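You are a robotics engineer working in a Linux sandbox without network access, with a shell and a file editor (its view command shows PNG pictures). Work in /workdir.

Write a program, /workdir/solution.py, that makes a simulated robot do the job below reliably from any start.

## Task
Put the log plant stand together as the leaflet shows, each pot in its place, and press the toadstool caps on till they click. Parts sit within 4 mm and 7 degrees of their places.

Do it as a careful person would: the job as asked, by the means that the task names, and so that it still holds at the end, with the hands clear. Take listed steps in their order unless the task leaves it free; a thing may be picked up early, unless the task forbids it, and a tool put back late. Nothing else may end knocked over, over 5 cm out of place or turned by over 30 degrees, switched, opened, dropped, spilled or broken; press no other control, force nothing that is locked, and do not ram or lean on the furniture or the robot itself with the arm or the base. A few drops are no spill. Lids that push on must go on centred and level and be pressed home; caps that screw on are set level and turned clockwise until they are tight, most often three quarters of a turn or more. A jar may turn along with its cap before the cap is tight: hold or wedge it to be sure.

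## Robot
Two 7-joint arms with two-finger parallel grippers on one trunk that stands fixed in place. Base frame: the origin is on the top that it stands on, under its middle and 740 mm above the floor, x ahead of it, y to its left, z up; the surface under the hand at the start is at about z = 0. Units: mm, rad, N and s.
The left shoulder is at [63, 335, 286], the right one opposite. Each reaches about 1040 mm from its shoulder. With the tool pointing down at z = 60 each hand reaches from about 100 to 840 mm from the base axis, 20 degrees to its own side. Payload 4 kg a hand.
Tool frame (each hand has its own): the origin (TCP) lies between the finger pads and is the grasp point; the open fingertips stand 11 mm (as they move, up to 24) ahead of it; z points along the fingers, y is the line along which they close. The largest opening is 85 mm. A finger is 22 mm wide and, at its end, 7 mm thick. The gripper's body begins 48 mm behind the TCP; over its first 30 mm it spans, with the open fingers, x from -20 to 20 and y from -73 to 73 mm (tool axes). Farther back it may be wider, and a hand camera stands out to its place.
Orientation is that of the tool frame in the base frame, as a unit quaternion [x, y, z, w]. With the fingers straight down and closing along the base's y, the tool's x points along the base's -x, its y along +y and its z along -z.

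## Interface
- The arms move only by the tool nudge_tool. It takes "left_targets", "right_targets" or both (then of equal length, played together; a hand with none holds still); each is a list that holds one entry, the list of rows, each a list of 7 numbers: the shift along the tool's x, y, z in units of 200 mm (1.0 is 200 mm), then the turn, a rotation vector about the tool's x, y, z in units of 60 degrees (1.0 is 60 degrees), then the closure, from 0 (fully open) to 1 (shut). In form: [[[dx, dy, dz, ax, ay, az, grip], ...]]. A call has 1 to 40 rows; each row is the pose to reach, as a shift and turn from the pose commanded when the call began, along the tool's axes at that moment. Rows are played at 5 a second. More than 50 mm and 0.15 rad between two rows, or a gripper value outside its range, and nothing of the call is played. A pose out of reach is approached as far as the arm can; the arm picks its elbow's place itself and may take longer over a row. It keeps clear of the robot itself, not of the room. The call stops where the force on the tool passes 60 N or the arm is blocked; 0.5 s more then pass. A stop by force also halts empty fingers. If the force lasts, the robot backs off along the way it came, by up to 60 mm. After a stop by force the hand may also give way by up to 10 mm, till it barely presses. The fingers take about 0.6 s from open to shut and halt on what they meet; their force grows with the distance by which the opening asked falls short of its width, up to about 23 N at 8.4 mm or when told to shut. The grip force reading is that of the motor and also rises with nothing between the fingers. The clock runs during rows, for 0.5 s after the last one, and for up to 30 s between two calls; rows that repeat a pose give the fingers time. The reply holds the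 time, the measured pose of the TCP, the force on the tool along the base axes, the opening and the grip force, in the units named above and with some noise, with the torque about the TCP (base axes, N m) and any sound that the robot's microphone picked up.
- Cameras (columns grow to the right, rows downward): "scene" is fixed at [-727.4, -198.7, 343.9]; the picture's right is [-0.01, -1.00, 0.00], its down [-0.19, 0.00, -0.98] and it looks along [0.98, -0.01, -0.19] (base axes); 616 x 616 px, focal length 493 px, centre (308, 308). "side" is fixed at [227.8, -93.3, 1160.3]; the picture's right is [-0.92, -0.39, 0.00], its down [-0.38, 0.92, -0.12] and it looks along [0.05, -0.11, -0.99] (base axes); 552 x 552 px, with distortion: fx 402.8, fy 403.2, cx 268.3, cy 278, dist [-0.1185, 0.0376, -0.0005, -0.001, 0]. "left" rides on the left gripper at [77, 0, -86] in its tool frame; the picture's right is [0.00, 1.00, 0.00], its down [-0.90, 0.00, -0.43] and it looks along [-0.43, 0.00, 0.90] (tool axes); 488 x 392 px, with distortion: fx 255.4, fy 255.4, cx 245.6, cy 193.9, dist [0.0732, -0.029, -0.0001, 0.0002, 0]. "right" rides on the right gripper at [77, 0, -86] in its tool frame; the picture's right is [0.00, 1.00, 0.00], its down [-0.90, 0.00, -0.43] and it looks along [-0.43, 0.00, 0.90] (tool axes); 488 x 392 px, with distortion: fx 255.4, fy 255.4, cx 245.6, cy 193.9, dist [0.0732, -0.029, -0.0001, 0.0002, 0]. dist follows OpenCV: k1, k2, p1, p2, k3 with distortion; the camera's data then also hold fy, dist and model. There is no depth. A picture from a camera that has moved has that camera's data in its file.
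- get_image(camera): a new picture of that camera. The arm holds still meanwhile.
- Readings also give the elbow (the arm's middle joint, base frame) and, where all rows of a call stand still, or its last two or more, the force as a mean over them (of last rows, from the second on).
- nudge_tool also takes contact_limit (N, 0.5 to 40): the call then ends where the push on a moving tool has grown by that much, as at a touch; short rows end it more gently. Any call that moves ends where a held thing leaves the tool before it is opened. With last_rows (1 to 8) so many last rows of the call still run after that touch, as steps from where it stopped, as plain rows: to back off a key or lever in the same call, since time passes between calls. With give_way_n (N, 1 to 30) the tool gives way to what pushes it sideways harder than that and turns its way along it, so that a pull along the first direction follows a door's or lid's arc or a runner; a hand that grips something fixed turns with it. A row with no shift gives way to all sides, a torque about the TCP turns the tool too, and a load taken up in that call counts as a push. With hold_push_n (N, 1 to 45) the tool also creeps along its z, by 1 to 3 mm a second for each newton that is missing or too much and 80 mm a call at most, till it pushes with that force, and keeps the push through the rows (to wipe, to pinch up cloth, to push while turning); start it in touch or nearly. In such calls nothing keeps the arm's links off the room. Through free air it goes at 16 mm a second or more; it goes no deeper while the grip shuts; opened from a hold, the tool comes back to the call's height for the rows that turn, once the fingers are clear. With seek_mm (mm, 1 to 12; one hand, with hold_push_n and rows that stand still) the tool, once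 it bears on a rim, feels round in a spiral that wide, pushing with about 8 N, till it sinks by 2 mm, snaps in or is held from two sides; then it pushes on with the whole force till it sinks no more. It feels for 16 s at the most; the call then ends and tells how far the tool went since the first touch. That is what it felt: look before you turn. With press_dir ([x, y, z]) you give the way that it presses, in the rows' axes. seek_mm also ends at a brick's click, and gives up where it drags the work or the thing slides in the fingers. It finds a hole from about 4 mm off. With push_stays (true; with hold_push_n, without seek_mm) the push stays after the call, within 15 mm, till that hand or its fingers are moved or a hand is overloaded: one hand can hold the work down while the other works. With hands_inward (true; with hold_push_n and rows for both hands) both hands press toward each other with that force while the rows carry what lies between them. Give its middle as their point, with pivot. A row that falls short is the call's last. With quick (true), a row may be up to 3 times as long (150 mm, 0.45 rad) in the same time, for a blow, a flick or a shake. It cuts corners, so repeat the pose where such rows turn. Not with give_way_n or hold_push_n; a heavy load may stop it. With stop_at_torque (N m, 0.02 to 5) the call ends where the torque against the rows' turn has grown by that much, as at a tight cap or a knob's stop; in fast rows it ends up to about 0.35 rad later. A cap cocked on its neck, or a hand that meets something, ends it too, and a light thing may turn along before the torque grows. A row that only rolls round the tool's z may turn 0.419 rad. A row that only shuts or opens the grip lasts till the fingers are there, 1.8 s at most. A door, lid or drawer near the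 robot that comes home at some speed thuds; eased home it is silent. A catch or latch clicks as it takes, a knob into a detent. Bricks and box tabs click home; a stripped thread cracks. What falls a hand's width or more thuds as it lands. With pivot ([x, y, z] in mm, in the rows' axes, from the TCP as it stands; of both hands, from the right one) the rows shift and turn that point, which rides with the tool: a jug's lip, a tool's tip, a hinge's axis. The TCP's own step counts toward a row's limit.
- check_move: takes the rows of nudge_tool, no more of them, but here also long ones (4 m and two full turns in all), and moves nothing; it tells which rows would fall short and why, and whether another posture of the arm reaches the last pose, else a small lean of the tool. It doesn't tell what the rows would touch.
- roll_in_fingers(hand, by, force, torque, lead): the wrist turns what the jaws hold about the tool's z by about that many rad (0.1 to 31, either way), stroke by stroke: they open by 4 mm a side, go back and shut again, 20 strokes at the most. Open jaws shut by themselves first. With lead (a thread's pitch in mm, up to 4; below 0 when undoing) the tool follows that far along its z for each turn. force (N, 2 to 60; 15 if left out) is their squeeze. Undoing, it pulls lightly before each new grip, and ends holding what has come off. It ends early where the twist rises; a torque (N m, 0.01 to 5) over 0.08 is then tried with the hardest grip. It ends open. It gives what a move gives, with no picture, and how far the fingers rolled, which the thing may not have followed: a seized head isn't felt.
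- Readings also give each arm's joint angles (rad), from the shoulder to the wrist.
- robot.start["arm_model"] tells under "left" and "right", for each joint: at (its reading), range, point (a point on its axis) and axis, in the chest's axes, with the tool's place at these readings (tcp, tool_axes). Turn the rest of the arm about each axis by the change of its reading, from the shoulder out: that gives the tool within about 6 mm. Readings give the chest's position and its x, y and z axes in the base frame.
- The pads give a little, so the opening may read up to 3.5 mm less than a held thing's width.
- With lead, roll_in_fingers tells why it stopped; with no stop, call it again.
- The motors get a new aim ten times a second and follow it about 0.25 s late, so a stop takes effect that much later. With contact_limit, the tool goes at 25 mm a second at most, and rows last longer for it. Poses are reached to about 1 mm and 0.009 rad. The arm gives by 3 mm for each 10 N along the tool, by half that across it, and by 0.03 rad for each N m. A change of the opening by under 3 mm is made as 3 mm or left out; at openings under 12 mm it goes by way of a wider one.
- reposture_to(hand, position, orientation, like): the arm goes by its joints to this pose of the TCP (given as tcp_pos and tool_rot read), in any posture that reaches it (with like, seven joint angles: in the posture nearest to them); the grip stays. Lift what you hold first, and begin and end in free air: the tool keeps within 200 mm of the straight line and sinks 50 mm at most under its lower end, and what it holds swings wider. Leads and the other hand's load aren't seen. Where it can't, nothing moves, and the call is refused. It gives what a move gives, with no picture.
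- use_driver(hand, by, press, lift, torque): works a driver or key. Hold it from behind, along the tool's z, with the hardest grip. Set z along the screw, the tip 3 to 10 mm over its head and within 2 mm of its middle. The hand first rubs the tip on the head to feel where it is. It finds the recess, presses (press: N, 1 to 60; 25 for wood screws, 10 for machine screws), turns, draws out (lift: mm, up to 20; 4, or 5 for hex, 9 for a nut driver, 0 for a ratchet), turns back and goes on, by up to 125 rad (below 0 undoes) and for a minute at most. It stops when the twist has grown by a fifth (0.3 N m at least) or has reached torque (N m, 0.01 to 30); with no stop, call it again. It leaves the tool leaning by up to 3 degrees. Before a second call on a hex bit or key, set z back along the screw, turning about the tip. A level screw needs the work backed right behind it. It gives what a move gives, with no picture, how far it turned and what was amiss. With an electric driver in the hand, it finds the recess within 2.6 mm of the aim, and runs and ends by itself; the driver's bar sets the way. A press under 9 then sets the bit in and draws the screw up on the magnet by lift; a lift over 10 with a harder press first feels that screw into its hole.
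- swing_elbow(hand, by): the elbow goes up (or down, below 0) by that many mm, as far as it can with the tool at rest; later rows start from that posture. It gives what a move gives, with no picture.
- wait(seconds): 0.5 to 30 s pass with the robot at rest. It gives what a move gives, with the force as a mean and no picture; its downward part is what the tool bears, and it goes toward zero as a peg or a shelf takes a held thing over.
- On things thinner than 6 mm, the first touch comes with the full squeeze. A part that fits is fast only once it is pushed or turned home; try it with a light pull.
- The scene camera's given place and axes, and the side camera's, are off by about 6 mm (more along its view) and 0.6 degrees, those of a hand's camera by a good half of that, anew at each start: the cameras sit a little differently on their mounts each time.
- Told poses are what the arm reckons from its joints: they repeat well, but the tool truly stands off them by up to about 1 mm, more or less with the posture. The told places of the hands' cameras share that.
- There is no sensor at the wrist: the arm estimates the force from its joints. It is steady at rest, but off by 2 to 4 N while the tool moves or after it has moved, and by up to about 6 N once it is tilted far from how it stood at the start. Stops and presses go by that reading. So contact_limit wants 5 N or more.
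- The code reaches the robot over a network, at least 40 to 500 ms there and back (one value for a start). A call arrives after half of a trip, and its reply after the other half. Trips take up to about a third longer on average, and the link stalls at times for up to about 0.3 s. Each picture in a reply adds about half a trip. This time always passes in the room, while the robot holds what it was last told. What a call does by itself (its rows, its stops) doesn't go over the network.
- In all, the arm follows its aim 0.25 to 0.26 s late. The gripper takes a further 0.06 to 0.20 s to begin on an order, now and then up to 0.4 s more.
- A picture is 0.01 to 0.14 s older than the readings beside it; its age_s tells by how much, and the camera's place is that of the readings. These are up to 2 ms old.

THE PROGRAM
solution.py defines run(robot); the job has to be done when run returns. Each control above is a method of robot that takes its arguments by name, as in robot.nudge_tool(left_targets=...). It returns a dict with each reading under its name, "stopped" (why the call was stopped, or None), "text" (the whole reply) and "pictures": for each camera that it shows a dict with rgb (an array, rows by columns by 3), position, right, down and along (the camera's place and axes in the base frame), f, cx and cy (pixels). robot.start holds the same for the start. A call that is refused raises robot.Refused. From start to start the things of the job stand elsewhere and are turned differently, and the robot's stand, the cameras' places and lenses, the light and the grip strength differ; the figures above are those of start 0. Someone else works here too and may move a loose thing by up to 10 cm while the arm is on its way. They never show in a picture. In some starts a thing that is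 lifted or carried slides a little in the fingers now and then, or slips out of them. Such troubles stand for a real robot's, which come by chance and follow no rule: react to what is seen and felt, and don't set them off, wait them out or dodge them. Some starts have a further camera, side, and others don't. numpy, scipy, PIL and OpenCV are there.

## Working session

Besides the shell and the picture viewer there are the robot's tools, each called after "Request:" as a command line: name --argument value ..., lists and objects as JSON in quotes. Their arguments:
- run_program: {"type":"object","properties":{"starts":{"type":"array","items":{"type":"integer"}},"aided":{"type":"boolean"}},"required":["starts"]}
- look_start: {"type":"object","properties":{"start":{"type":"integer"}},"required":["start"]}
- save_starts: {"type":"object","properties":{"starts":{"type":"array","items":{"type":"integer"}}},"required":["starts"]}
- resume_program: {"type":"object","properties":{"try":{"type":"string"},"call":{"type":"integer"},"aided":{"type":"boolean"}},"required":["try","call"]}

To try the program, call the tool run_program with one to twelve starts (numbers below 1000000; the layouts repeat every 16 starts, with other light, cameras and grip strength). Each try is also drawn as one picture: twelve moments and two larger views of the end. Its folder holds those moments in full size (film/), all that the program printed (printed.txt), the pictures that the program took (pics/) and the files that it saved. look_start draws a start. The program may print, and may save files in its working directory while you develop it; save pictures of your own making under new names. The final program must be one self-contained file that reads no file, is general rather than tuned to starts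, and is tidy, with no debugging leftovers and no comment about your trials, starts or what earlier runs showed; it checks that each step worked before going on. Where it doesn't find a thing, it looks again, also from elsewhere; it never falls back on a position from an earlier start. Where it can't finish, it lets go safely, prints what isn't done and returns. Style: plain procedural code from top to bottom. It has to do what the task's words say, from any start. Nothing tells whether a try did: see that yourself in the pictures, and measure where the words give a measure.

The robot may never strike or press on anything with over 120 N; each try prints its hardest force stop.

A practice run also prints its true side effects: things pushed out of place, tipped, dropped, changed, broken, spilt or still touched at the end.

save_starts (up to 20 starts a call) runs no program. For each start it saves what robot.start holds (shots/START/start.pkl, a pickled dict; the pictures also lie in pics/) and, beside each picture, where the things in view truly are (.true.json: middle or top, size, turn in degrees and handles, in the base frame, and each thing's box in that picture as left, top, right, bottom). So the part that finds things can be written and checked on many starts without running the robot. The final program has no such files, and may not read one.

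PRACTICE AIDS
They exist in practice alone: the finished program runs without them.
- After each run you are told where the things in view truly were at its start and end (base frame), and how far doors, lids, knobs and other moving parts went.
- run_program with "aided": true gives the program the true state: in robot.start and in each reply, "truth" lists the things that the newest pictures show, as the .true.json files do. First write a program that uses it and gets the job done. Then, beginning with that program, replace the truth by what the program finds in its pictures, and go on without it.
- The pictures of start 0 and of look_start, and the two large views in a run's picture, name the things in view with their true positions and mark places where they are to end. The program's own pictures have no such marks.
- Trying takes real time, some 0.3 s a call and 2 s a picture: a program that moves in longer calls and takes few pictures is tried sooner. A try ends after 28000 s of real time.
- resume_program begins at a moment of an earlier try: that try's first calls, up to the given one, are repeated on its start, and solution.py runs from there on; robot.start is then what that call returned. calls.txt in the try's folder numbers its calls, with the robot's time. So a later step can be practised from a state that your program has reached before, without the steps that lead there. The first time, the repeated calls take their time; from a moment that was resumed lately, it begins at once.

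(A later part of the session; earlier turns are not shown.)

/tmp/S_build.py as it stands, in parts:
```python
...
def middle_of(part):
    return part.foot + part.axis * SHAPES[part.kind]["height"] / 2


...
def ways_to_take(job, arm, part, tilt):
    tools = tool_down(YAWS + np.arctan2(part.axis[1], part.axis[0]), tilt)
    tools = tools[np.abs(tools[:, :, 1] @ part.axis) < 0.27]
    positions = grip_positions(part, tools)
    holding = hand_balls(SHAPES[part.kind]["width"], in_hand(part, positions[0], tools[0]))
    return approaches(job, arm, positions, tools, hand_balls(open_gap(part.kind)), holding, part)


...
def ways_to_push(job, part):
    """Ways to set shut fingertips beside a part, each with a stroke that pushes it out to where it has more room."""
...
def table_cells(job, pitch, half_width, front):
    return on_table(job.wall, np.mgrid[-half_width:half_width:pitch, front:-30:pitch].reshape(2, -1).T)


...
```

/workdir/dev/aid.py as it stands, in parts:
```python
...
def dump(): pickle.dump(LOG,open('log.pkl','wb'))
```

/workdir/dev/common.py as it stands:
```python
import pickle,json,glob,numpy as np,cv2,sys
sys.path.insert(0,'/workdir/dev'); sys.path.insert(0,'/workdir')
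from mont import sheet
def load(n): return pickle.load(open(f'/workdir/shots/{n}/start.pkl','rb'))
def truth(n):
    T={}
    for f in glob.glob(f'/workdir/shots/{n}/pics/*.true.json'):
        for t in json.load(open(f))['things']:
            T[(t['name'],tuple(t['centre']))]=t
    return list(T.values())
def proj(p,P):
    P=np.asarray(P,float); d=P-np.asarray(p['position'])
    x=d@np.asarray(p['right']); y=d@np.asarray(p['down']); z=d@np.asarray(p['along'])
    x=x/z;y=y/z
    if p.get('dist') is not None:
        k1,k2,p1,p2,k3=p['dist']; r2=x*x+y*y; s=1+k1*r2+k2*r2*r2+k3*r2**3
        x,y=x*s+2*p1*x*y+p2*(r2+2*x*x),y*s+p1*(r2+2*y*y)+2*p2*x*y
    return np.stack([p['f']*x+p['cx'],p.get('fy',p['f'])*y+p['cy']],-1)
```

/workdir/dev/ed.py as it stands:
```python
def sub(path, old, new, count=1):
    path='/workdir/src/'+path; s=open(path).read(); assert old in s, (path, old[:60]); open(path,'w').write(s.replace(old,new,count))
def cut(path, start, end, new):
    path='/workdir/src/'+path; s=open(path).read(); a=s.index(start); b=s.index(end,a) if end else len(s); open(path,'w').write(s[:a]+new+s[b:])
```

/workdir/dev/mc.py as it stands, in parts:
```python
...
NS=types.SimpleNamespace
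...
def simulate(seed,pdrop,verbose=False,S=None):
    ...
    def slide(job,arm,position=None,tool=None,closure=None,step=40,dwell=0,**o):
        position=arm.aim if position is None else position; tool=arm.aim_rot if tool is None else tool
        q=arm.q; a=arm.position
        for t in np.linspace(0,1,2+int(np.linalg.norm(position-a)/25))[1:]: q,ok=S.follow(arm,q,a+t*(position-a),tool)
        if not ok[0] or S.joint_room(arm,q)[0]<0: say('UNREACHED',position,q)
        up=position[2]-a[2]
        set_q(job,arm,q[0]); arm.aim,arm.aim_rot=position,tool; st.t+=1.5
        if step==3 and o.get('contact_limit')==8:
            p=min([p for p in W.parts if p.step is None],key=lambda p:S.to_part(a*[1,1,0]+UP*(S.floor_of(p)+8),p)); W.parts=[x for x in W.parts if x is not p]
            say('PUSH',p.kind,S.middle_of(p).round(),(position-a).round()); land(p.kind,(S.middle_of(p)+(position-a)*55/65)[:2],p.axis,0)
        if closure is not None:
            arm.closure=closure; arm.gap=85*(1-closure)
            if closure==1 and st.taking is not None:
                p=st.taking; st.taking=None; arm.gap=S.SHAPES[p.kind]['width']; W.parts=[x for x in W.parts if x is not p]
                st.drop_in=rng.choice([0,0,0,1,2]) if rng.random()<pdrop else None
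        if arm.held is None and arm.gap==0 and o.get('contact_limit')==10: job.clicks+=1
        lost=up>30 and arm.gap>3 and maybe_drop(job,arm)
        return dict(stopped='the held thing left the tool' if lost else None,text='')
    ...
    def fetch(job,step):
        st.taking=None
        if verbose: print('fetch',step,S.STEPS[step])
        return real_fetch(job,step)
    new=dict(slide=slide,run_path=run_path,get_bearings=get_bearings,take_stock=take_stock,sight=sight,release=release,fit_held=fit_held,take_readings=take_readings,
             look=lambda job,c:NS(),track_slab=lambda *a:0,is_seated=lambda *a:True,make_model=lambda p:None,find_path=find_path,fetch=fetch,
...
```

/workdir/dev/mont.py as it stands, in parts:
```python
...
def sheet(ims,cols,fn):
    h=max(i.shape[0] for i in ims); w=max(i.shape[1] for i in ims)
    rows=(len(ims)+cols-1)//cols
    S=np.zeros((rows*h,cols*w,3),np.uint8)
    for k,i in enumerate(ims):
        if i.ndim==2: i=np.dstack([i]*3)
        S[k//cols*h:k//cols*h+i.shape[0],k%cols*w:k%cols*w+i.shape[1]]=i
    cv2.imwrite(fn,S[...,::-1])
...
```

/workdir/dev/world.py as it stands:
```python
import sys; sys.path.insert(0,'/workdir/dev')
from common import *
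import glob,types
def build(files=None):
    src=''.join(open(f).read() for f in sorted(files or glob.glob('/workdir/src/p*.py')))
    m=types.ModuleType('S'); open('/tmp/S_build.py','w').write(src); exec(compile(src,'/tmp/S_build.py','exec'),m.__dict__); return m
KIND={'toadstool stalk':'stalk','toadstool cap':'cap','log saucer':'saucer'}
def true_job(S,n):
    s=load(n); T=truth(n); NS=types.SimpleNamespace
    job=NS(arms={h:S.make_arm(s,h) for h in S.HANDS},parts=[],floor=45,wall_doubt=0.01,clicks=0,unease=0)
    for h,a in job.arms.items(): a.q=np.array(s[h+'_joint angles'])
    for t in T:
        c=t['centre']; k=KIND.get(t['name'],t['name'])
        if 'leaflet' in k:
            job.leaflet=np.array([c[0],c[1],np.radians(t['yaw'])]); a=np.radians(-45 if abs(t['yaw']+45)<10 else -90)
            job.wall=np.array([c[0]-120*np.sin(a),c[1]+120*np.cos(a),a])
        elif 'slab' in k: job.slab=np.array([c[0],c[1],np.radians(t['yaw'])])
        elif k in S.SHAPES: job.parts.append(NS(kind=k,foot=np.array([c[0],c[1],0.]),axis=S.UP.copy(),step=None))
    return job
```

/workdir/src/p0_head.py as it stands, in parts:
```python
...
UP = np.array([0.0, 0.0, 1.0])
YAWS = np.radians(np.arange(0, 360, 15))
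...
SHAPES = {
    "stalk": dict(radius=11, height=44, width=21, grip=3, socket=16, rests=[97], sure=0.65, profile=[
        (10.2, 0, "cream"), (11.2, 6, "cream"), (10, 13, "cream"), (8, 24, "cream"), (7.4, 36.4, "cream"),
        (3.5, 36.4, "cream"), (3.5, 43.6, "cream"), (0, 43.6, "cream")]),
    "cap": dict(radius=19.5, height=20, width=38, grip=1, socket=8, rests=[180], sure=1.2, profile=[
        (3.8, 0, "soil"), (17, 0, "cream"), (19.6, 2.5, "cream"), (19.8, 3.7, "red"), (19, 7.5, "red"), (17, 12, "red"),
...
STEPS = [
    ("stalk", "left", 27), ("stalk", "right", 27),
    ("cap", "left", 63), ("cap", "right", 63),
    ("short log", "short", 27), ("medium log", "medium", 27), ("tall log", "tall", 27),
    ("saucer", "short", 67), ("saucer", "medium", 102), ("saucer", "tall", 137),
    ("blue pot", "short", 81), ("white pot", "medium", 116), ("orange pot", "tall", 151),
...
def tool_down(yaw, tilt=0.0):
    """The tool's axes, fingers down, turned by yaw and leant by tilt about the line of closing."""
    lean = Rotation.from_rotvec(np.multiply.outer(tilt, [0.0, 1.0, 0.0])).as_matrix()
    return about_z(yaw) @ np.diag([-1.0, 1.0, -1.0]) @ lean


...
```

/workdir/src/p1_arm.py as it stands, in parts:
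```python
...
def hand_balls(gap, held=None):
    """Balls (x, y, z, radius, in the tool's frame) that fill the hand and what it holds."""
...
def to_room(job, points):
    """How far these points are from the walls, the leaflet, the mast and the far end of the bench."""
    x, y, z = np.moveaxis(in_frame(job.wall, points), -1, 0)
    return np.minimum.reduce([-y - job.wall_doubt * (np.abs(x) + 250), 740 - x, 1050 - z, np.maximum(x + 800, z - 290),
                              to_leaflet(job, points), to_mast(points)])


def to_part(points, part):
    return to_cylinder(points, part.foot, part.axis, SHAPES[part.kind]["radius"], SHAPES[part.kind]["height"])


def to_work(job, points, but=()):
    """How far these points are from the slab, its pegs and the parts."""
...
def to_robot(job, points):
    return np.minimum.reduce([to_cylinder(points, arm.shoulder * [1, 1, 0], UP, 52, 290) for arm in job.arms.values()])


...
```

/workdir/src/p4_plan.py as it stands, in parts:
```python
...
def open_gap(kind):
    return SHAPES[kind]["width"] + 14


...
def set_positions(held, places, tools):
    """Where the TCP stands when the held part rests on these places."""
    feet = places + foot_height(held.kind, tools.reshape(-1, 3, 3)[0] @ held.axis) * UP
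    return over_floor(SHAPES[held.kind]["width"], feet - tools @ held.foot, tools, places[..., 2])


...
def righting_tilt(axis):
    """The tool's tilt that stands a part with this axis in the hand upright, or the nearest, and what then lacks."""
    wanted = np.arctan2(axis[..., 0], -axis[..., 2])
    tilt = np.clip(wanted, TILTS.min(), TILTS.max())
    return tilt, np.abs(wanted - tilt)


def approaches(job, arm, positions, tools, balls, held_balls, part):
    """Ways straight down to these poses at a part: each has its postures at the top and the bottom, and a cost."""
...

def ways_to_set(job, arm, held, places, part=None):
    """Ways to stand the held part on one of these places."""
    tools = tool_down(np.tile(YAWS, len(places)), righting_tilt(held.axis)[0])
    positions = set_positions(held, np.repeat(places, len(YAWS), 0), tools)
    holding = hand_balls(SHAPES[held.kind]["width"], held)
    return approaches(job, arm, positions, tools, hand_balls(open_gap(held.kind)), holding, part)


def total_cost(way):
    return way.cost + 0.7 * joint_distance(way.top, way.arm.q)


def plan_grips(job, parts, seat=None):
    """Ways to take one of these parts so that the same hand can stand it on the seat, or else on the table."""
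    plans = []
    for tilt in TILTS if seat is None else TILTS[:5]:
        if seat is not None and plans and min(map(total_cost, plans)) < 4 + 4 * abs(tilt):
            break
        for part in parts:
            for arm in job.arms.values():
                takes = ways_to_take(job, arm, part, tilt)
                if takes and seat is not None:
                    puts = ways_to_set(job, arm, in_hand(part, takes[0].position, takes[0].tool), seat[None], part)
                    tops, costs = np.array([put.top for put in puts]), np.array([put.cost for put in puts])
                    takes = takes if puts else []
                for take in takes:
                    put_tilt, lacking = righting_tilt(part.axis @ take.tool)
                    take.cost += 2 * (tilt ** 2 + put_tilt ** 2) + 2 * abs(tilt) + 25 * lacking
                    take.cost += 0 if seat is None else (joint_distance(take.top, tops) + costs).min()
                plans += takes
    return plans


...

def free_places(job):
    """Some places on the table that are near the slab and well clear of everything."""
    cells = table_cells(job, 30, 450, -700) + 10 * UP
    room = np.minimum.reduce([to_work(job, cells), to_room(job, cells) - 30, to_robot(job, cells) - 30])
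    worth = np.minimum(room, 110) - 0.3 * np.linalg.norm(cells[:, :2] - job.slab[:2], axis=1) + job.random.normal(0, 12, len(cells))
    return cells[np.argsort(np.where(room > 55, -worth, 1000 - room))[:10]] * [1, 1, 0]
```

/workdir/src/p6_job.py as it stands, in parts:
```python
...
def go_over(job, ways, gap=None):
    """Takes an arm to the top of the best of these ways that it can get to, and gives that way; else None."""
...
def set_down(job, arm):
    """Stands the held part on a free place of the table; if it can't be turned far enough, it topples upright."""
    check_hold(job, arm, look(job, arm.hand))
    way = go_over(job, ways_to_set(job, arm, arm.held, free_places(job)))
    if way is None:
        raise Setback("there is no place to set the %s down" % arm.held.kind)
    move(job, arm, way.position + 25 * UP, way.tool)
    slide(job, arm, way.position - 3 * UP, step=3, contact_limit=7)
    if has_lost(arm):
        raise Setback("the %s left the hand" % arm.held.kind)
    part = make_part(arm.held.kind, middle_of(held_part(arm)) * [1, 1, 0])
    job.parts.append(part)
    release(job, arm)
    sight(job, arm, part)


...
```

```bash
cd /workdir/dev; python - <<'EOF'
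from ed import *
cut('p4_plan.py','def ways_to_set(','def total_cost','''def ways_to_set(job, arm, held, places, part=None, righted=1.0):
    """Ways to stand the held part on one of these places, with the tool leant by this share of what rights the part."""
    tools = tool_down(np.tile(YAWS, len(places)), righted * righting_tilt(held.axis)[0])
    positions = set_positions(held, np.repeat(places, len(YAWS), 0), tools)
    holding = hand_balls(SHAPES[held.kind]["width"], held)
    return approaches(job, arm, positions, tools, hand_balls(open_gap(held.kind)), holding, part)


''')
sub('p4_plan.py','take.cost += 2 * (tilt ** 2 + put_tilt ** 2) + 2 * abs(tilt) + 25 * lacking','take.cost += 2 * (abs(tilt) + tilt ** 2 + put_tilt ** 4) + 25 * lacking')
cut('p4_plan.py','def free_places(job):',None,'''def free_places(job):
    """Some places on the table that are near the slab and well clear of everything."""
    cells = table_cells(job, 30, 480, -690) + 10 * UP
    room = np.minimum.reduce([to_work(job, cells), to_room(job, cells) - 40, to_robot(job, cells) - 50])
    worth = np.minimum(room, 130) - 0.25 * np.linalg.norm(cells[:, :2] - job.slab[:2], axis=1) + job.random.normal(0, 25, len(cells))
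    return cells[np.argsort(np.where(room > 65, -worth, 1000 - room))[:16]] * [1, 1, 0]
''')
sub('p6_job.py','''    way = go_over(job, ways_to_set(job, arm, arm.held, free_places(job)))
    if way is None:
        raise''','''    for righted in (1, 1, 0.9, 0.75, 0.4, 0):
        way = go_over(job, ways_to_set(job, arm, arm.held, free_places(job), righted=righted))
        if way is not None:
            break
    else:
        raise''')
EOF
export OMP_NUM_THREADS=1 OPENBLAS_NUM_THREADS=1; rm -f /tmp/nopath.pkl; (timeout 560 python mc.py 0 24 0.2 > /tmp/mc_a.txt &) ; timeout 560 python mc.py 100 124 0.2 > /tmp/mc_b.txt; sleep 5; cat /tmp/mc_a.txt /tmp/mc_b.txt | cut -c1-200 | uniq
```

```text
OK   0 t 1056 cpu 28 minc 21 paths 0/144 DROP 3 SETDOWN 2 PUSH 1 Setback: no 1 Setback: there 0 NEAR 0 UNREACHED 0 SLAB 0
OK   1 t 1447 cpu 46 minc 22 paths 0/226 DROP 7 SETDOWN 6 PUSH 1 Setback: no 3 Setback: there 0 NEAR 0 UNREACHED 0 SLAB 0
OK   2 t 1027 cpu 28 minc 20 paths 0/146 DROP 4 SETDOWN 3 PUSH 1 Setback: no 1 Setback: there 0 NEAR 0 UNREACHED 0 SLAB 0
FAIL 3 t 407 cpu 11 minc 22 paths 0/54 DROP 1 SETDOWN 0 PUSH 0 Setback: no 0 Setback: there 0 NEAR 0 UNREACHED 0 SLAB 1
         SLAB moved [276.   -90.    -0.72] [ 317.17 -108.42   -0.82]
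         DROP cap [ 333. -190.  177.]
           lands cap [ 320. -143.   37.] tilt 0 room 14
         Setback: left the hand
         CRASH Traceback (most recent call last):
  File "/workdir/dev/mc.py", line 137, in simulate
    try: S.run(NS(start=start,wait=lambda seconds:None,Refused=KeyError))
         ~~~~~^^^^^^^^^^^^^^^^^^^^^^^^^^^^^^^^^^^^^^^^^^^^^^^^^^^^^^^^^^^
  File "/tmp/S_build.py", line 1691, in run
    if job.unease > 15 or not advance(job):
                              ~~~~~~~^^^^^
  File "/tmp/S_build.py", line 1645, in advance
    set_down(job, holder)
    ~~~~~~~~^^^^^^^^^^^^^
  File "/tmp/S_build.py", line 1595, in set_down
    release(job, arm)
    ~~~~~~~^^^^^^^^^^
  File "/workdir/dev/mc.py", line 113, in release
    say('SETDOWN',h.kind,S.middle_of(h).round(),'lean',round(lean),'tool',round(np.degrees(np.arccos(-arm.rot[2,2]))))
                                                                          ~~~~~^^^^^^^^^^^^^^^^^^^^^^^^^^^^^^^^^^^^^^
ValueError: cannot convert float NaN to integer

OK   4 t 1101 cpu 29 minc 18 paths 0/154 DROP 5 SETDOWN 5 PUSH 1 Setback: no 0 Setback: there 0 NEAR 0 UNREACHED 0 SLAB 1
FAIL 5 t 1506 cpu 81 minc -17 paths 1/257 DROP 1 SETDOWN 2 PUSH 1 Setback: no 15 Setback: there 0 NEAR 1 UNREACHED 0 SLAB 1
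         NEAR left -17
         survey views 7
         SLAB moved [ 222.   -190.     -0.79] [ 298.62 -142.62   -0.81]
         Setback: no hand gets at the stalk
         nopath left False [-1.82 -0.52 -2.48  1.85 -1.05  0.65 -1.83] [-2.45 -0.13  0.    1.74  0.    1.53 -1.57]
         DROP tall log [110. -33. 229.]
           lands tall log [123. -41.  18.] tilt 91 room 18
         Setback: the held thing left the tool
         PUSH tall log [123. -41.  18.] [-32. -56.   0.]
           lands tall log [ 96. -89.  18.] tilt 91 room 29
         SETDOWN tall log [-194. -212.   52.] lean 46 tool 75
           lands tall log [-194. -212.   18.] tilt 91 room 19
         Setback: not where it was
         SETDOWN tall log [-301.  -53.   56.] lean 0 tool 46
           lands tall log [-301.  -53.   60.] tilt 0 room 92
         Not done: stalk (right peg), cap (right peg)
FAIL 6 t 1298 cpu 48 minc 11 paths 14/249 DROP 1 SETDOWN 0 PUSH 0 Setback: no 13 Setback: there 0 NEAR 0 UNREACHED 0 SLAB 0
         nopath left False [ 1.19  0.87 -0.    0.55 -0.    1.72  2.47] [ 2.79  0.16  0.    1.45 -0.    1.53  1.57]
         nopath left False [ 1.19  0.87 -0.    0.55 -0.    1.72  2.47] [ 2.79  0.16  0.    1.45 -0.    1.53  0.  ]
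         nopath left False [ 2.27  0.4  -1.31  1.42  0.38  1.61  2.75] [ 0.51 -0.37 -1.82  1.43 -0.36  1.62  2.01]
         nopath left False [ 2.27  0.4  -1.31  1.42  0.38  1.61  2.75] [ 0.51 -0.37 -1.82  1.43 -0.36  1.62 -2.71]
         nopath left False [ 2.27  0.4  -1.31  1.42  0.38  1.61  2.75] [ 0.51 -0.37 -1.82  1.43  2.79 -1.62 -1.14]
         nopath left False [ 2.27  0.4  -1.31  1.42  0.38  1.61  2.75] [-0.31 -0.35  1.78  1.48  0.34  1.58 -0.34]
         nopath left False [ 2.27  0.4  -1.31  1.42  0.38  1.61  2.75] [ 0.51 -0.37 -1.82  1.43 -0.36  1.62  2.01]
         nopath left False [ 2.27  0.4  -1.31  1.42  0.38  1.61  2.75] [ 0.51 -0.37 -1.82  1.43 -0.36  1.62 -2.71]
         nopath left False [ 2.27  0.4  -1.31  1.42  0.38  1.61  2.75] [ 0.51 -0.37 -1.82  1.43  2.79 -1.62 -1.14]
         nopath left False [ 2.27  0.4  -1.31  1.42  0.38  1.61  2.75] [-0.31 -0.35  1.78  1.48  0.34  1.58 -0.34]
         nopath left False [ 2.27  0.4  -1.31  1.42  0.38  1.61  2.75] [ 0.51 -0.37 -1.82  1.43 -0.36  1.62  2.01]
         nopath left False [ 2.27  0.4  -1.31  1.42  0.38  1.61  2.75] [ 0.51 -0.37 -1.82  1.43 -0.36  1.62 -2.71]
         nopath left False [ 2.27  0.4  -1.31  1.42  0.38  1.61  2.75] [ 0.51 -0.37 -1.82  1.43  2.79 -1.62 -1.14]
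         nopath left False [ 2.27  0.4  -1.31  1.42  0.38  1.61  2.75] [-0.31 -0.35  1.78  1.48  0.34  1.58 -0.34]
         survey views 7
         DROP blue pot [ 378. -242.  229.]
           lands blue pot [ 380. -247.   48.] tilt 80 room 2
         Setback: left the hand
         Setback: no hand gets at the blue pot
         moved orange pot [ 509. -283.    0.] [ 544.38 -316.03    0.  ]
         Setback: not where it was
         Not done: blue pot (short peg)
OK   7 t 694 cpu 16 minc 22 paths 0/86 DROP 1 SETDOWN 0 PUSH 0 Setback: no 0 Setback: there 0 NEAR 0 UNREACHED 0 SLAB 1
OK   8 t 594 cpu 14 minc 22 paths 0/62 DROP 0 SETDOWN 0 PUSH 0 Setback: no 0 Setback: there 0 NEAR 0 UNREACHED 0 SLAB 1
FAIL 9 t 1375 cpu 44 minc 4 paths 6/229 DROP 3 SETDOWN 2 PUSH 2 Setback: no 7 Setback: there 0 NEAR 0 UNREACHED 0 SLAB 1
         nopath left False [1.19 0.87 0.   0.55 0.   1.72 2.47] [ 2.79  0.16  0.    1.45 -0.    1.53  1.57]
         nopath left False [1.19 0.87 0.   0.55 0.   1.72 2.47] [ 2.79  0.16  0.    1.45 -0.    1.53  0.  ]
         nopath left False [1.19 0.87 0.   0.55 0.   1.72 2.47] [ 2.26  0.4  -1.31  1.42  0.38  1.61  2.75]
         nopath left True [ 2.79  0.16  0.    1.45 -0.    1.53 -1.57] [ 2.16  0.44  0.7   1.43 -0.28  1.38 -2.5 ]
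         nopath left True [ 2.79  0.16  0.    1.45 -0.    1.53 -1.57] [ 2.16  0.44  0.7   1.43 -0.28  1.38 -1.45]
         nopath left True [ 2.79  0.16  0.    1.45 -0.    1.53 -1.57] [ 1.71  0.39  0.    1.41 -0.    1.34 -2.49]
         survey views 7
         SLAB moved [ 348.   -196.     -0.89] [ 309.09 -276.65   -0.85]
         DROP cap [ 153. -214.  116.]
           lands cap [ 171. -239.   10.] tilt 180 room 10
         Setback: the held thing left the tool
         SETDOWN cap [ 399. -544.   18.] lean 67 tool 68
           lands cap [ 399. -544.   10.] tilt 0 room 105
         DROP white pot [ 364. -293.  251.]
           lands white pot [ 369. -368.   48.] tilt 80 room 8
         Setback: left the hand
         PUSH white pot [ 369. -368.   48.] [56. 33. -0.]
           lands white pot [ 398. -340.   48.] tilt 80 room 18
         PUSH white pot [ 398. -340.   48.] [46. 46.  0.]
           lands white pot [ 442. -301.   21.] tilt 80 room 1
         SETDOWN white pot [ 399. -577.   22.] lean 0 tool 65
           lands white pot [ 399. -577.   25.] tilt 0 room 139
         DROP white pot [ 364. -293.  251.]
           lands white pot [ 336. -257.   48.] tilt 80 room 5
         Setback: left the hand
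         Setback: no hand gets at the white pot
         Not done: white pot (medium peg)
FAIL 10 t 951 cpu 47 minc 18 paths 0/221 DROP 2 SETDOWN 1 PUSH 0 Setback: no 14 Setback: there 0 NEAR 0 UNREACHED 0 SLAB 1
         SLAB moved [ 322.   -292.     -1.57] [ 352.97 -207.03   -1.59]
         Setback: no hand gets at the cap
         DROP short log [256. -17. 128.]
           lands short log [264.  -7.  18.] tilt 91 room 70
         Setback: the held thing left the tool
         SETDOWN short log [264.  70.  22.] lean 1 tool 45
           lands short log [264.  70.  24.] tilt 0 room 119
         DROP short log [265.  66. 130.]
           lands short log [229. 139.  18.] tilt 91 room 175
         Setback: the held thing left the tool
         Not done: cap (right peg), short log (short peg), medium log (medium peg), tall log (tall peg), saucer (short peg), saucer (medium peg), saucer (tall peg), blue pot (short peg), white pot (me
FAIL 11 t 1552 cpu 39 minc 7 paths 0/264 DROP 3 SETDOWN 1 PUSH 0 Setback: no 12 Setback: there 0 NEAR 0 UNREACHED 0 SLAB 1
         survey views 7
         SLAB moved [315.   -92.    -1.83] [271.76 -75.82  -1.86]
         DROP cap [ 210. -131.  177.]
           lands cap [ 240. -111.   37.] tilt 180 room 6
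         Setback: left the hand
         SETDOWN cap [ 290. -490.   18.] lean 68 tool 67
           lands cap [ 290. -490.   10.] tilt 0 room 95
         DROP saucer [ 252. -324.  113.]
           lands saucer [ 134. -274.   11.] tilt 0 room 11
         Setback: the held thing left the tool
         DROP blue pot [337. -53. 237.]
           lands blue pot [ 323. -101.   48.] tilt 80 room 3
         Setback: left the hand
         Setback: no hand gets at the blue pot
         Not done: blue pot (short peg)
OK   12 t 932 cpu 21 minc 19 paths 0/133 DROP 2 SETDOWN 3 PUSH 1 Setback: no 2 Setback: there 0 NEAR 0 UNREACHED 0 SLAB 0
FAIL 13 t 1372 cpu 34 minc 15 paths 0/262 DROP 1 SETDOWN 0 PUSH 0 Setback: no 15 Setback: there 0 NEAR 0 UNREACHED 0 SLAB 0
         moved short log [118. 151.   0.] [70.71 97.45  0.  ]
         Setback: not where it was
         DROP saucer [ 648. -262.  113.]
           lands saucer [788. -73.  29.] tilt 90 room 1
         Setback: the held thing left the tool
         Setback: no hand gets at the saucer
         Not done: saucer (tall peg), orange pot (tall peg)
OK   14 t 747 cpu 20 minc 23 paths 0/93 DROP 1 SETDOWN 1 PUSH 0 Setback: no 1 Setback: there 0 NEAR 0 UNREACHED 0 SLAB 0
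OK   15 t 791 cpu 26 minc 22 paths 0/99 DROP 1 SETDOWN 0 PUSH 0 Setback: no 1 Setback: there 0 NEAR 0 UNREACHED 0 SLAB 0
FAIL 100 t 1302 cpu 31 minc 17 paths 0/246 DROP 2 SETDOWN 1 PUSH 0 Setback: no 14 Setback: there 0 NEAR 0 UNREACHED 0 SLAB 1
         survey views 7
         SLAB moved [ 293.   -120.     -0.79] [ 313.28 -169.39   -0.78]
         DROP saucer [ 369. -182.  215.]
           lands saucer [ 325. -147.   56.] tilt 90 room 6
         Setback: left the hand
         DROP saucer [ 547. -425.  113.]
           lands saucer [ 536. -422.   11.] tilt 180 room 44
         Setback: the held thing left the tool
         SETDOWN saucer [ 556. -512.   28.] lean 60 tool 75
           lands saucer [ 556. -512.   11.] tilt 0 room 107
         Setback: no hand gets at the saucer
         Not done: saucer (tall peg), orange pot (tall peg)
OK   101 t 1026 cpu 33 minc -17 paths 0/137 DROP 3 SETDOWN 1 PUSH 0 Setback: no 1 Setback: there 0 NEAR 1 UNREACHED 0 SLAB 0
         NEAR left -17
         survey views 7
         moved saucer [ 520. -480.    0.] [ 514.4  -559.81    0.  ]
         Setback: not where it was
         DROP saucer [ 275. -401.  115.]
           lands saucer [ 280. -409.   11.] tilt 0 room 69
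         Setback: the held thing left the tool
         DROP saucer [ 284. -410.  115.]
           lands saucer [ 264. -427.   11.] tilt 180 room 85
         Setback: the held thing left the tool
         DROP saucer [ 294. -440.  123.]
           lands saucer [ 306. -433.   11.] tilt 180 room 91
         Setback: left the hand
         SETDOWN saucer [ 241. -522.   28.] lean 60 tool 75
           lands saucer [ 241. -522.   11.] tilt 0 room 132
         The plant stand is put together.
OK   102 t 860 cpu 40 minc 11 paths 14/118 DROP 2 SETDOWN 1 PUSH 0 Setback: no 1 Setback: there 0 NEAR 0 UNREACHED 0 SLAB 0
OK   103 t 838 cpu 24 minc 17 paths 0/112 DROP 2 SETDOWN 2 PUSH 0 Setback: no 1 Setback: there 0 NEAR 0 UNREACHED 0 SLAB 1
FAIL 104 t 2325 cpu 73 minc 10 paths 0/430 DROP 5 SETDOWN 3 PUSH 0 Setback: no 26 Setback: there 0 NEAR 0 UNREACHED 0 SLAB 1
         SLAB moved [ 306.   -191.     -0.75] [ 300.89 -231.43   -0.68]
         DROP stalk [169. 140. 141.]
           lands stalk [276. 101.   9.] tilt 97 room 2
         Setback: left the hand
         SETDOWN stalk [ 647. -458.   13.] lean 75 tool 68
           lands stalk [ 647. -458.    9.] tilt 97 room 94
         Setback: not where it was
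         SETDOWN stalk [ 590. -400.   19.] lean 0 tool 67
           lands stalk [ 590. -400.   22.] tilt 0 room 94
         DROP short log [132. -14. 128.]
           lands short log [ 179. -161.   18.] tilt 91 room 1
         Setback: the held thing left the tool
         Setback: no hand gets at the short log
         DROP tall log [224. 171. 194.]
           lands tall log [156. 264.  18.] tilt 91 room 35
         Setback: the held thing left the tool
         SETDOWN tall log [ 569. -550.   57.] lean 1 tool 75
           lands tall log [ 569. -550.   60.] tilt 0 room 122
         DROP saucer [ 399. -539.  113.]
           lands saucer [ 396. -543.   11.] tilt 0 room 103
         Setback: the held thing left the tool
         DROP orange pot [ 290. -173.  286.]
           lands orange pot [ 270. -214.   48.] tilt 80 room 1
         Setback: left the hand
         Setback: no hand gets at the orange pot
FAIL 105 t 2003 cpu 59 minc 15 paths 6/400 DROP 3 SETDOWN 0 PUSH 0 Setback: no 25 Setback: there 0 NEAR 0 UNREACHED 0 SLAB 0
         nopath left False [1.19 0.87 0.   0.55 0.   1.72 2.47] [ 2.79  0.16  0.    1.45 -0.    1.53  1.57]
         nopath left False [1.19 0.87 0.   0.55 0.   1.72 2.47] [ 2.79  0.16  0.    1.45 -0.    1.53  0.  ]
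         nopath left False [1.19 0.87 0.   0.55 0.   1.72 2.47] [ 2.26  0.4  -1.31  1.42  0.38  1.61  2.75]
         nopath left True [ 2.79  0.16  0.    1.45 -0.    1.53 -1.57] [ 2.16  0.44  0.7   1.43 -0.28  1.38 -2.5 ]
         nopath left True [ 2.79  0.16  0.    1.45 -0.    1.53 -1.57] [ 2.16  0.44  0.7   1.43 -0.28  1.38 -1.45]
         nopath left True [ 2.79  0.16  0.    1.45 -0.    1.53 -1.57] [ 1.71  0.39  0.    1.41 -0.    1.34 -2.49]
         survey views 7
         moved cap [178. -94.   0.] [ 93.53 -77.57   0.  ]
         Setback: not where it was
         DROP cap [ 98. -79. 116.]
           lands cap [ 82. -79.  10.] tilt 180 room 27
         Setback: the held thing left the tool
         DROP cap [ 94. -77. 150.]
           lands cap [ 48. -47.  10.] tilt 180 room 1
         Setback: the held thing left the tool
         Setback: no hand gets at the cap
         DROP blue pot [ 311. -220.  216.]
           lands blue pot [ 313. -261.   48.] tilt 80 room 1
         Setback: left the hand
         Setback: no hand gets at the blue pot
OK   106 t 604 cpu 15 minc 22 paths 0/77 DROP 0 SETDOWN 0 PUSH 0 Setback: no 1 Setback: there 0 NEAR 0 UNREACHED 0 SLAB 0
OK   107 t 828 cpu 21 minc 17 paths 0/104 DROP 1 SETDOWN 1 PUSH 1 Setback: no 1 Setback: there 0 NEAR 0 UNREACHED 0 SLAB 0
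OK   108 t 1102 cpu 30 minc 14 paths 0/164 DROP 6 SETDOWN 2 PUSH 0 Setback: no 1 Setback: there 0 NEAR 0 UNREACHED 0 SLAB 0
OK   109 t 1365 cpu 40 minc 13 paths 0/199 DROP 3 SETDOWN 3 PUSH 4 Setback: no 1 Setback: there 0 NEAR 0 UNREACHED 0 SLAB 0
FAIL 110 t 916 cpu 34 minc 15 paths 0/206 DROP 2 SETDOWN 0 PUSH 0 Setback: no 14 Setback: there 0 NEAR 0 UNREACHED 0 SLAB 0
         survey views 7
         DROP stalk [-31. 125. 119.]
           lands stalk [-4. 62.  9.] tilt 97 room 2
         Setback: the held thing left the tool
         Setback: no hand gets at the stalk
         moved cap [347.  26.   0.] [400.56 -24.62   0.  ]
         Setback: not where it was
         DROP cap [214. -77. 177.]
           lands cap [260. -38.  37.] tilt 180 room 11
         Setback: left the hand
         Not done: stalk (right peg), cap (left peg), cap (right peg), short log (short peg), medium log (medium peg), tall log (tall peg), saucer (short peg), saucer (medium peg), saucer (tall peg), 
FAIL 111 t 2128 cpu 63 minc 15 paths 0/350 DROP 7 SETDOWN 4 PUSH 0 Setback: no 15 Setback: there 0 NEAR 0 UNREACHED 0 SLAB 0
         survey views 7
         moved cap [308. -59.   0.] [266.4  -46.82   0.  ]
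         Setback: not where it was
         DROP saucer [ 275. -279.  182.]
           lands saucer [ 258. -242.   56.] tilt 90 room 1
         Setback: left the hand
         DROP saucer [ 276. -283.  183.]
           lands saucer [ 287. -380.   11.] tilt 180 room 21
         Setback: left the hand
         DROP saucer [ 292. -388.  113.]
           lands saucer [ 317. -377.   11.] tilt 180 room 32
         Setback: the held thing left the tool
         SETDOWN saucer [ 395. -340.   28.] lean 60 tool 75
           lands saucer [ 395. -340.   11.] tilt 0 room 53
         DROP saucer [ 395. -340.  113.]
           lands saucer [ 433. -342.   11.] tilt 180 room 83
         Setback: the held thing left the tool
         SETDOWN saucer [ 303. -485.   28.] lean 60 tool 75
           lands saucer [ 303. -485.   11.] tilt 0 room 114
         DROP saucer [ 306. -483.  115.]
           lands saucer [ 328. -463.   29.] tilt 90 room 116
         Setback: the held thing left the tool
         SETDOWN saucer [ 309. -515.   18.] lean 23 tool 67
           lands saucer [ 309. -515.   11.] tilt 0 room 137
         Setback: no hand gets at the saucer
         DROP blue pot [ 589. -371.  137.]
           lands blue pot [ 537. -380.   21.] tilt 80 room 63
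FAIL 112 t 1994 cpu 57 minc 22 paths 0/350 DROP 8 SETDOWN 4 PUSH 1 Setback: no 14 Setback: there 0 NEAR 0 UNREACHED 0 SLAB 0/workdir/dev/mc.py:113: RuntimeWarning: invalid value encountered in arccos
  say('SETDOWN',h.kind,S.middle_of(h).round(),'lean',round(lean),'tool',round(np.degrees(np.arccos(-arm.rot[2,2]))))
```

```bash
cd /workdir/dev; python - <<'EOF'
s=open('mc.py').read()
s=s.replace("np.arccos(-arm.rot[2,2])","np.arccos(np.clip(-arm.rot[2,2],-1,1))")
s=s.replace("""        return real_fetch(job,step)
""","""        try: return real_fetch(job,step)
        except S.Setback as e:
            if 'no hand' in str(e):
                j=NS(**{k:v for k,v in vars(job).items() if k!='robot'}); pickle.dump((j,step),open('/tmp/stuck/%d.pkl'%seed,'wb'))
                st.stuck+=1
                if st.stuck>=3: job.unease=99
            raise
""").replace("st.taking=None\n    real_release","st.taking=None; st.stuck=0\n    real_release")
open('mc.py','w').write(s)
open('stuck.py','w').write('''"""top views of stuck states: python stuck.py [seeds]"""
from world import *
import os
np.set_printoptions(linewidth=220,suppress=True,precision=2)
S=build()
seeds=sys.argv[1:] or sorted(f[:-4] for f in os.listdir('/tmp/stuck'))
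ims=[]
for seed in seeds:
    job,step=pickle.load(open(f'/tmp/stuck/{seed}.pkl','rb'))
    wanted=[p for p in job.parts if p.step is None and p.kind==S.STEPS[step][0]]
    c=S.middle_of(wanted[0]); R=220; N=330
    xs,ys=np.meshgrid(np.linspace(c[0]-R,c[0]+R,N),np.linspace(c[1]+R,c[1]-R,N))
    im=np.full((N,N,3),255,np.uint8)
    for z in (12,35,55,80,110,150):
        P=np.stack([xs,ys,0*xs+z],-1)
        im[S.to_room(job,P)<=0.1]=(200-z,200-z,255-z); im[S.to_robot(job,P)<0]=(90,90,90); im[S.to_work(job,P,wanted)<0]=(220-z,190-z,150-z)
    for z in (5,12,20,35,55,80,110):
        for w in wanted: im[S.to_part(np.stack([xs,ys,0*xs+z],-1),w)<0]=(255,0,0)
    cv2.putText(im,f'{seed} {wanted[0].kind} {np.degrees(np.arccos(wanted[0].axis[2])):.0f} {c.round()}',(3,14),0,0.42,(0,0,0),1); ims.append(im)
    if len(sys.argv)>1:
        for part in wanted:
            print(seed,part.kind,part.foot,part.axis,'takes',[[len(S.ways_to_take(job,a,part,t)) for t in S.TILTS] for a in job.arms.values()],'push',len(S.ways_to_push(job,part)))
sheet(ims,5,'/workdir/view/v.png')
''')
EOF
mkdir -p /tmp/stuck; export OMP_NUM_THREADS=1 OPENBLAS_NUM_THREADS=1; cat > mcs.sh <<'EOF'
#!/bin/bash
# mcs.sh pdrop seeds...
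export OMP_NUM_THREADS=1 OPENBLAS_NUM_THREADS=1
p=$1; shift
printf "%s\n" "$@" | xargs -P2 -I{} sh -c "python /workdir/dev/mc.py {} \$(({}+1)) $p"
EOF
chmod +x mcs.sh; ./mcs.sh 0.2 5 6 9 10 11 13 100 104 105 110 111 112 | grep "^OK\|^FAIL"; python stuck.py
```

```text
FAIL 5 t 264 cpu 11 minc -17 paths 0/48 DROP 0 SETDOWN 0 PUSH 0 Setback: no 3 Setback: there 0 NEAR 1 UNREACHED 0 SLAB 1
FAIL 6 t 657 cpu 36 minc 11 paths 14/105 DROP 1 SETDOWN 0 PUSH 0 Setback: no 3 Setback: there 0 NEAR 0 UNREACHED 0 SLAB 0
FAIL 9 t 1069 cpu 37 minc 4 paths 6/159 DROP 3 SETDOWN 2 PUSH 2 Setback: no 3 Setback: there 0 NEAR 0 UNREACHED 0 SLAB 1
FAIL 10 t 297 cpu 13 minc 23 paths 0/55 DROP 0 SETDOWN 0 PUSH 0 Setback: no 3 Setback: there 0 NEAR 0 UNREACHED 0 SLAB 1
FAIL 13 t 693 cpu 19 minc 16 paths 0/104 DROP 1 SETDOWN 0 PUSH 0 Setback: no 4 Setback: there 0 NEAR 0 UNREACHED 0 SLAB 0
FAIL 11 t 851 cpu 23 minc 7 paths 0/124 DROP 3 SETDOWN 1 PUSH 0 Setback: no 3 Setback: there 0 NEAR 0 UNREACHED 0 SLAB 1
FAIL 100 t 676 cpu 17 minc 18 paths 0/99 DROP 2 SETDOWN 1 PUSH 0 Setback: no 3 Setback: there 0 NEAR 0 UNREACHED 0 SLAB 1
FAIL 104 t 696 cpu 18 minc 15 paths 0/111 DROP 2 SETDOWN 2 PUSH 0 Setback: no 4 Setback: there 0 NEAR 0 UNREACHED 0 SLAB 1
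FAIL 110 t 299 cpu 10 minc 15 paths 0/59 DROP 1 SETDOWN 0 PUSH 0 Setback: no 3 Setback: there 0 NEAR 0 UNREACHED 0 SLAB 0
FAIL 105 t 577 cpu 25 minc 17 paths 6/107 DROP 2 SETDOWN 0 PUSH 0 Setback: no 4 Setback: there 0 NEAR 0 UNREACHED 0 SLAB 0
FAIL 111 t 1211 cpu 43 minc 20 paths 0/175 DROP 5 SETDOWN 3 PUSH 0 Setback: no 4 Setback: there 0 NEAR 0 UNREACHED 0 SLAB 0
FAIL 112 t 1315 cpu 43 minc 22 paths 0/203 DROP 8 SETDOWN 4 PUSH 1 Setback: no 3 Setback: there 0 NEAR 0 UNREACHED 0 SLAB 0
```

View /workdir/view/v.png

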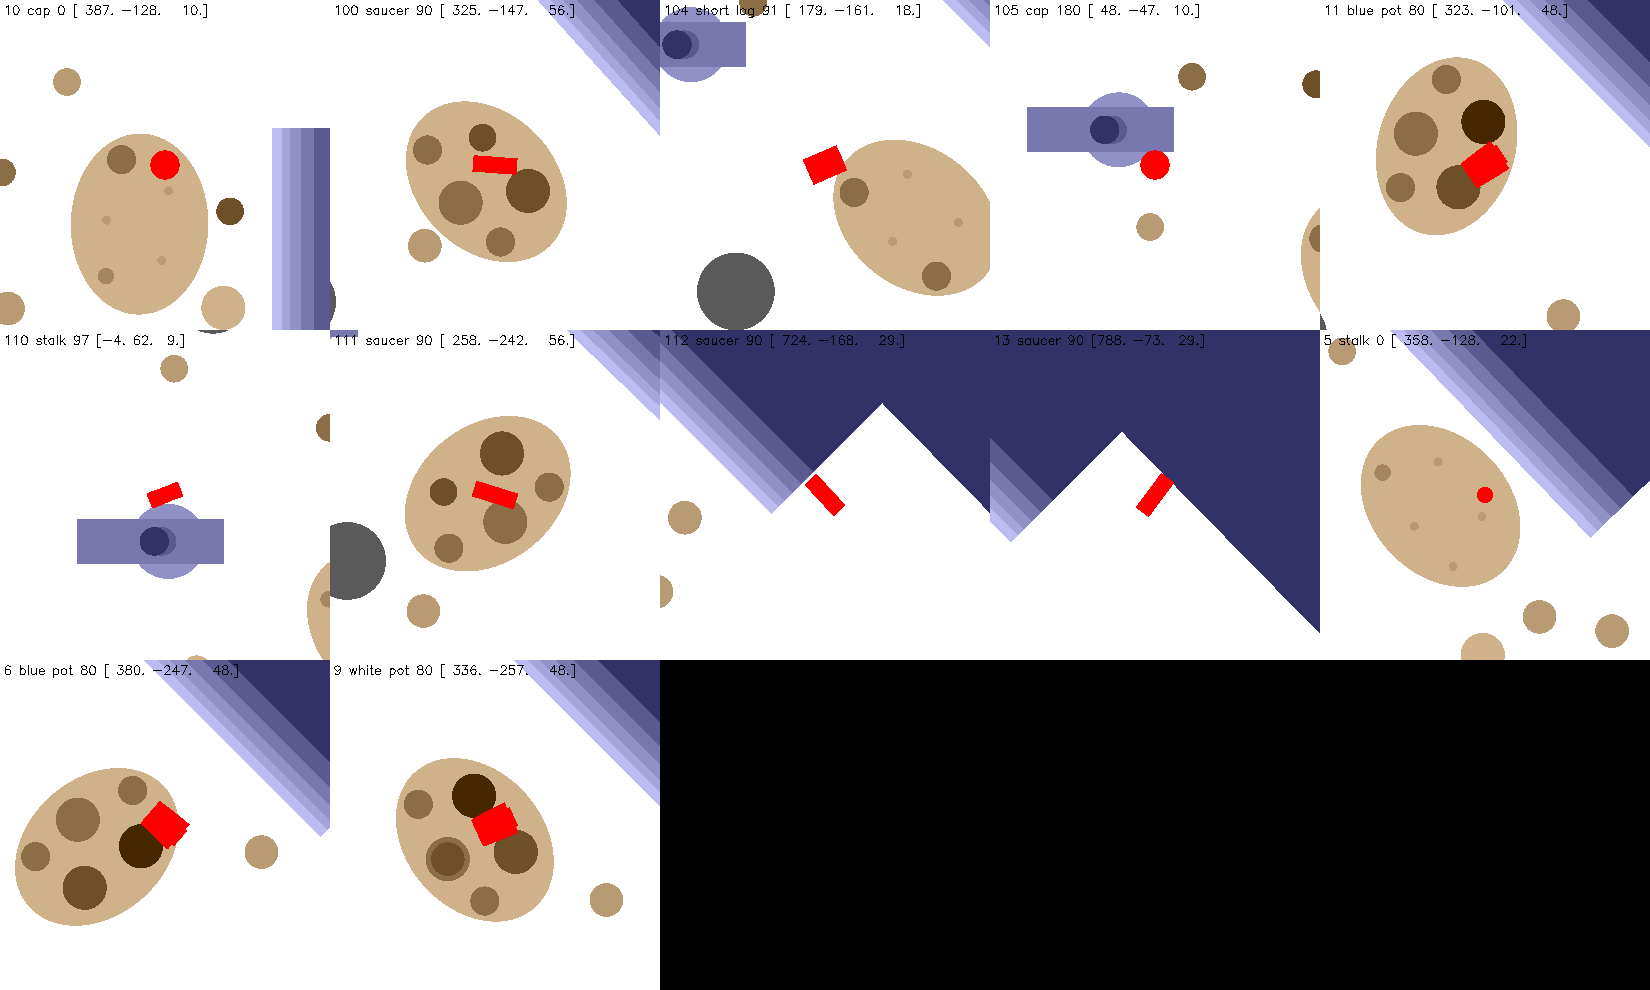

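```bash
cd /workdir/dev; python - <<'EOF'
from rp import *
for run in ['011_start2','011_start6','011_start7','011_start10','011_start11']:
    L=pickle.load(open(f'/workdir/runs/{run}/log.pkl','rb')); seen=set()
    for i,e in enumerate(L):
        for t in e['truth'] or []:
            if t.get('tilt',0)>45 and t['centre'][2]<40 and t['name'] in ('toadstool stalk','toadstool cap','log saucer','short log','blue pot','white pot','orange pot','tall log','medium log'):
                k=(t['name'],round(t['centre'][0]/15),round(t['centre'][1]/15))
                if k not in seen: seen.add(k); print(run,i,t)
EOF
grep -h -A3 "left the tool\|thud" ../runs/011_start{2,7,10}/printed.txt | cut -c1-170 | head -40
```

```text
011_start6 51 {'name': 'toadstool cap', 'centre': [123.0, 157.0, 10.0], 'size': [39.0, 37.0, 20.0], 'yaw': 17.0, 'tilt': 180, 'foot_top_z': [0.0, 20.0]}
011_start11 202 {'name': 'short log', 'centre': [241.0, 317.0, 17.0], 'size': [37.0, 35.0, 49.0], 'yaw': 64.0, 'tilt': 92, 'foot_top_z': [-6.0, 41.0]}
    424 nudge r 597.5 [607.8, -363.8, 136.9] F [-1.6, 0.1, -0.7] gap 11.0 2.3    STOP stopped in row 3 (right hand): the held thing left the tool
>> seat 10 right pic 128
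>> set_down pic 128
    fit 1 moved [ 0.   0.  13.5] blue pot mid [ 609. -368.  129.] tilt 0 e0.05 c-0.66 s1.0 err [-18.8  -2.1 104.1] tilt 0
--
    564 repos r 900.8 [616.0, -148.1, 155.9] F [-0.6, -0.3, 2.3] gap 0.0 22.7 0.57  ['heard: thud'] STOP stopped (right hand): the held thing left the tool
Setback: stopped (right hand): the held thing left the tool; the commanded pose is now the measured one
>> recover pic 171
    565 wait r 903.5 [617.4, -150.6, 154.2] F [-0.7, -0.4, 1.4] gap 0.0 22.8  {'seconds': 2}  
>> take_stock pic 171
--
    608 repos r 974.4 [578.9, -128.8, 166.7] F [1.1, 0.4, 2.7] gap 0.0 19.4 0.45  ['heard: thud'] STOP stopped (right hand): the held thing left the tool
Setback: stopped (right hand): the held thing left the tool; the commanded pose is now the measured one
>> recover pic 186
    609 wait r 977.2 [579.9, -131.5, 164.1] F [1.1, -1.7, 1.2] gap 0.0 20.2  {'seconds': 2}  
>> take_stock pic 186
--
    250 nudge l 428.3 [399.9, -3.2, 114.7] F [0.0, -0.3, -0.5] gap 0.0 25.9    STOP stopped in row 3 (left hand): the held thing left the tool
Setback: stopped in row 3 (left hand): the held thing left the tool; the commanded pose is now the measured one
>> recover pic 71
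    251 wait r 430.9 [190.1, -555.6, 379.9] F [2.0, 1.1, 1.3] gap 85.1 0.1  {'seconds': 2}  
>> take_stock pic 71
--
    443 repos r 679.0 [492.2, -457.6, 187.0] F [0.3, 2.4, 1.6] gap 0.0 28.1 0.15   STOP stopped (right hand): the held thing left the tool
Setback: stopped (right hand): the held thing left the tool; the commanded pose is now the measured one
>> recover pic 135
    444 wait r 681.6 [490.9, -462.0, 184.4] F [0.8, 1.4, 0.6] gap 0.0 27.7  {'seconds': 2}  
>> take_stock pic 135
```

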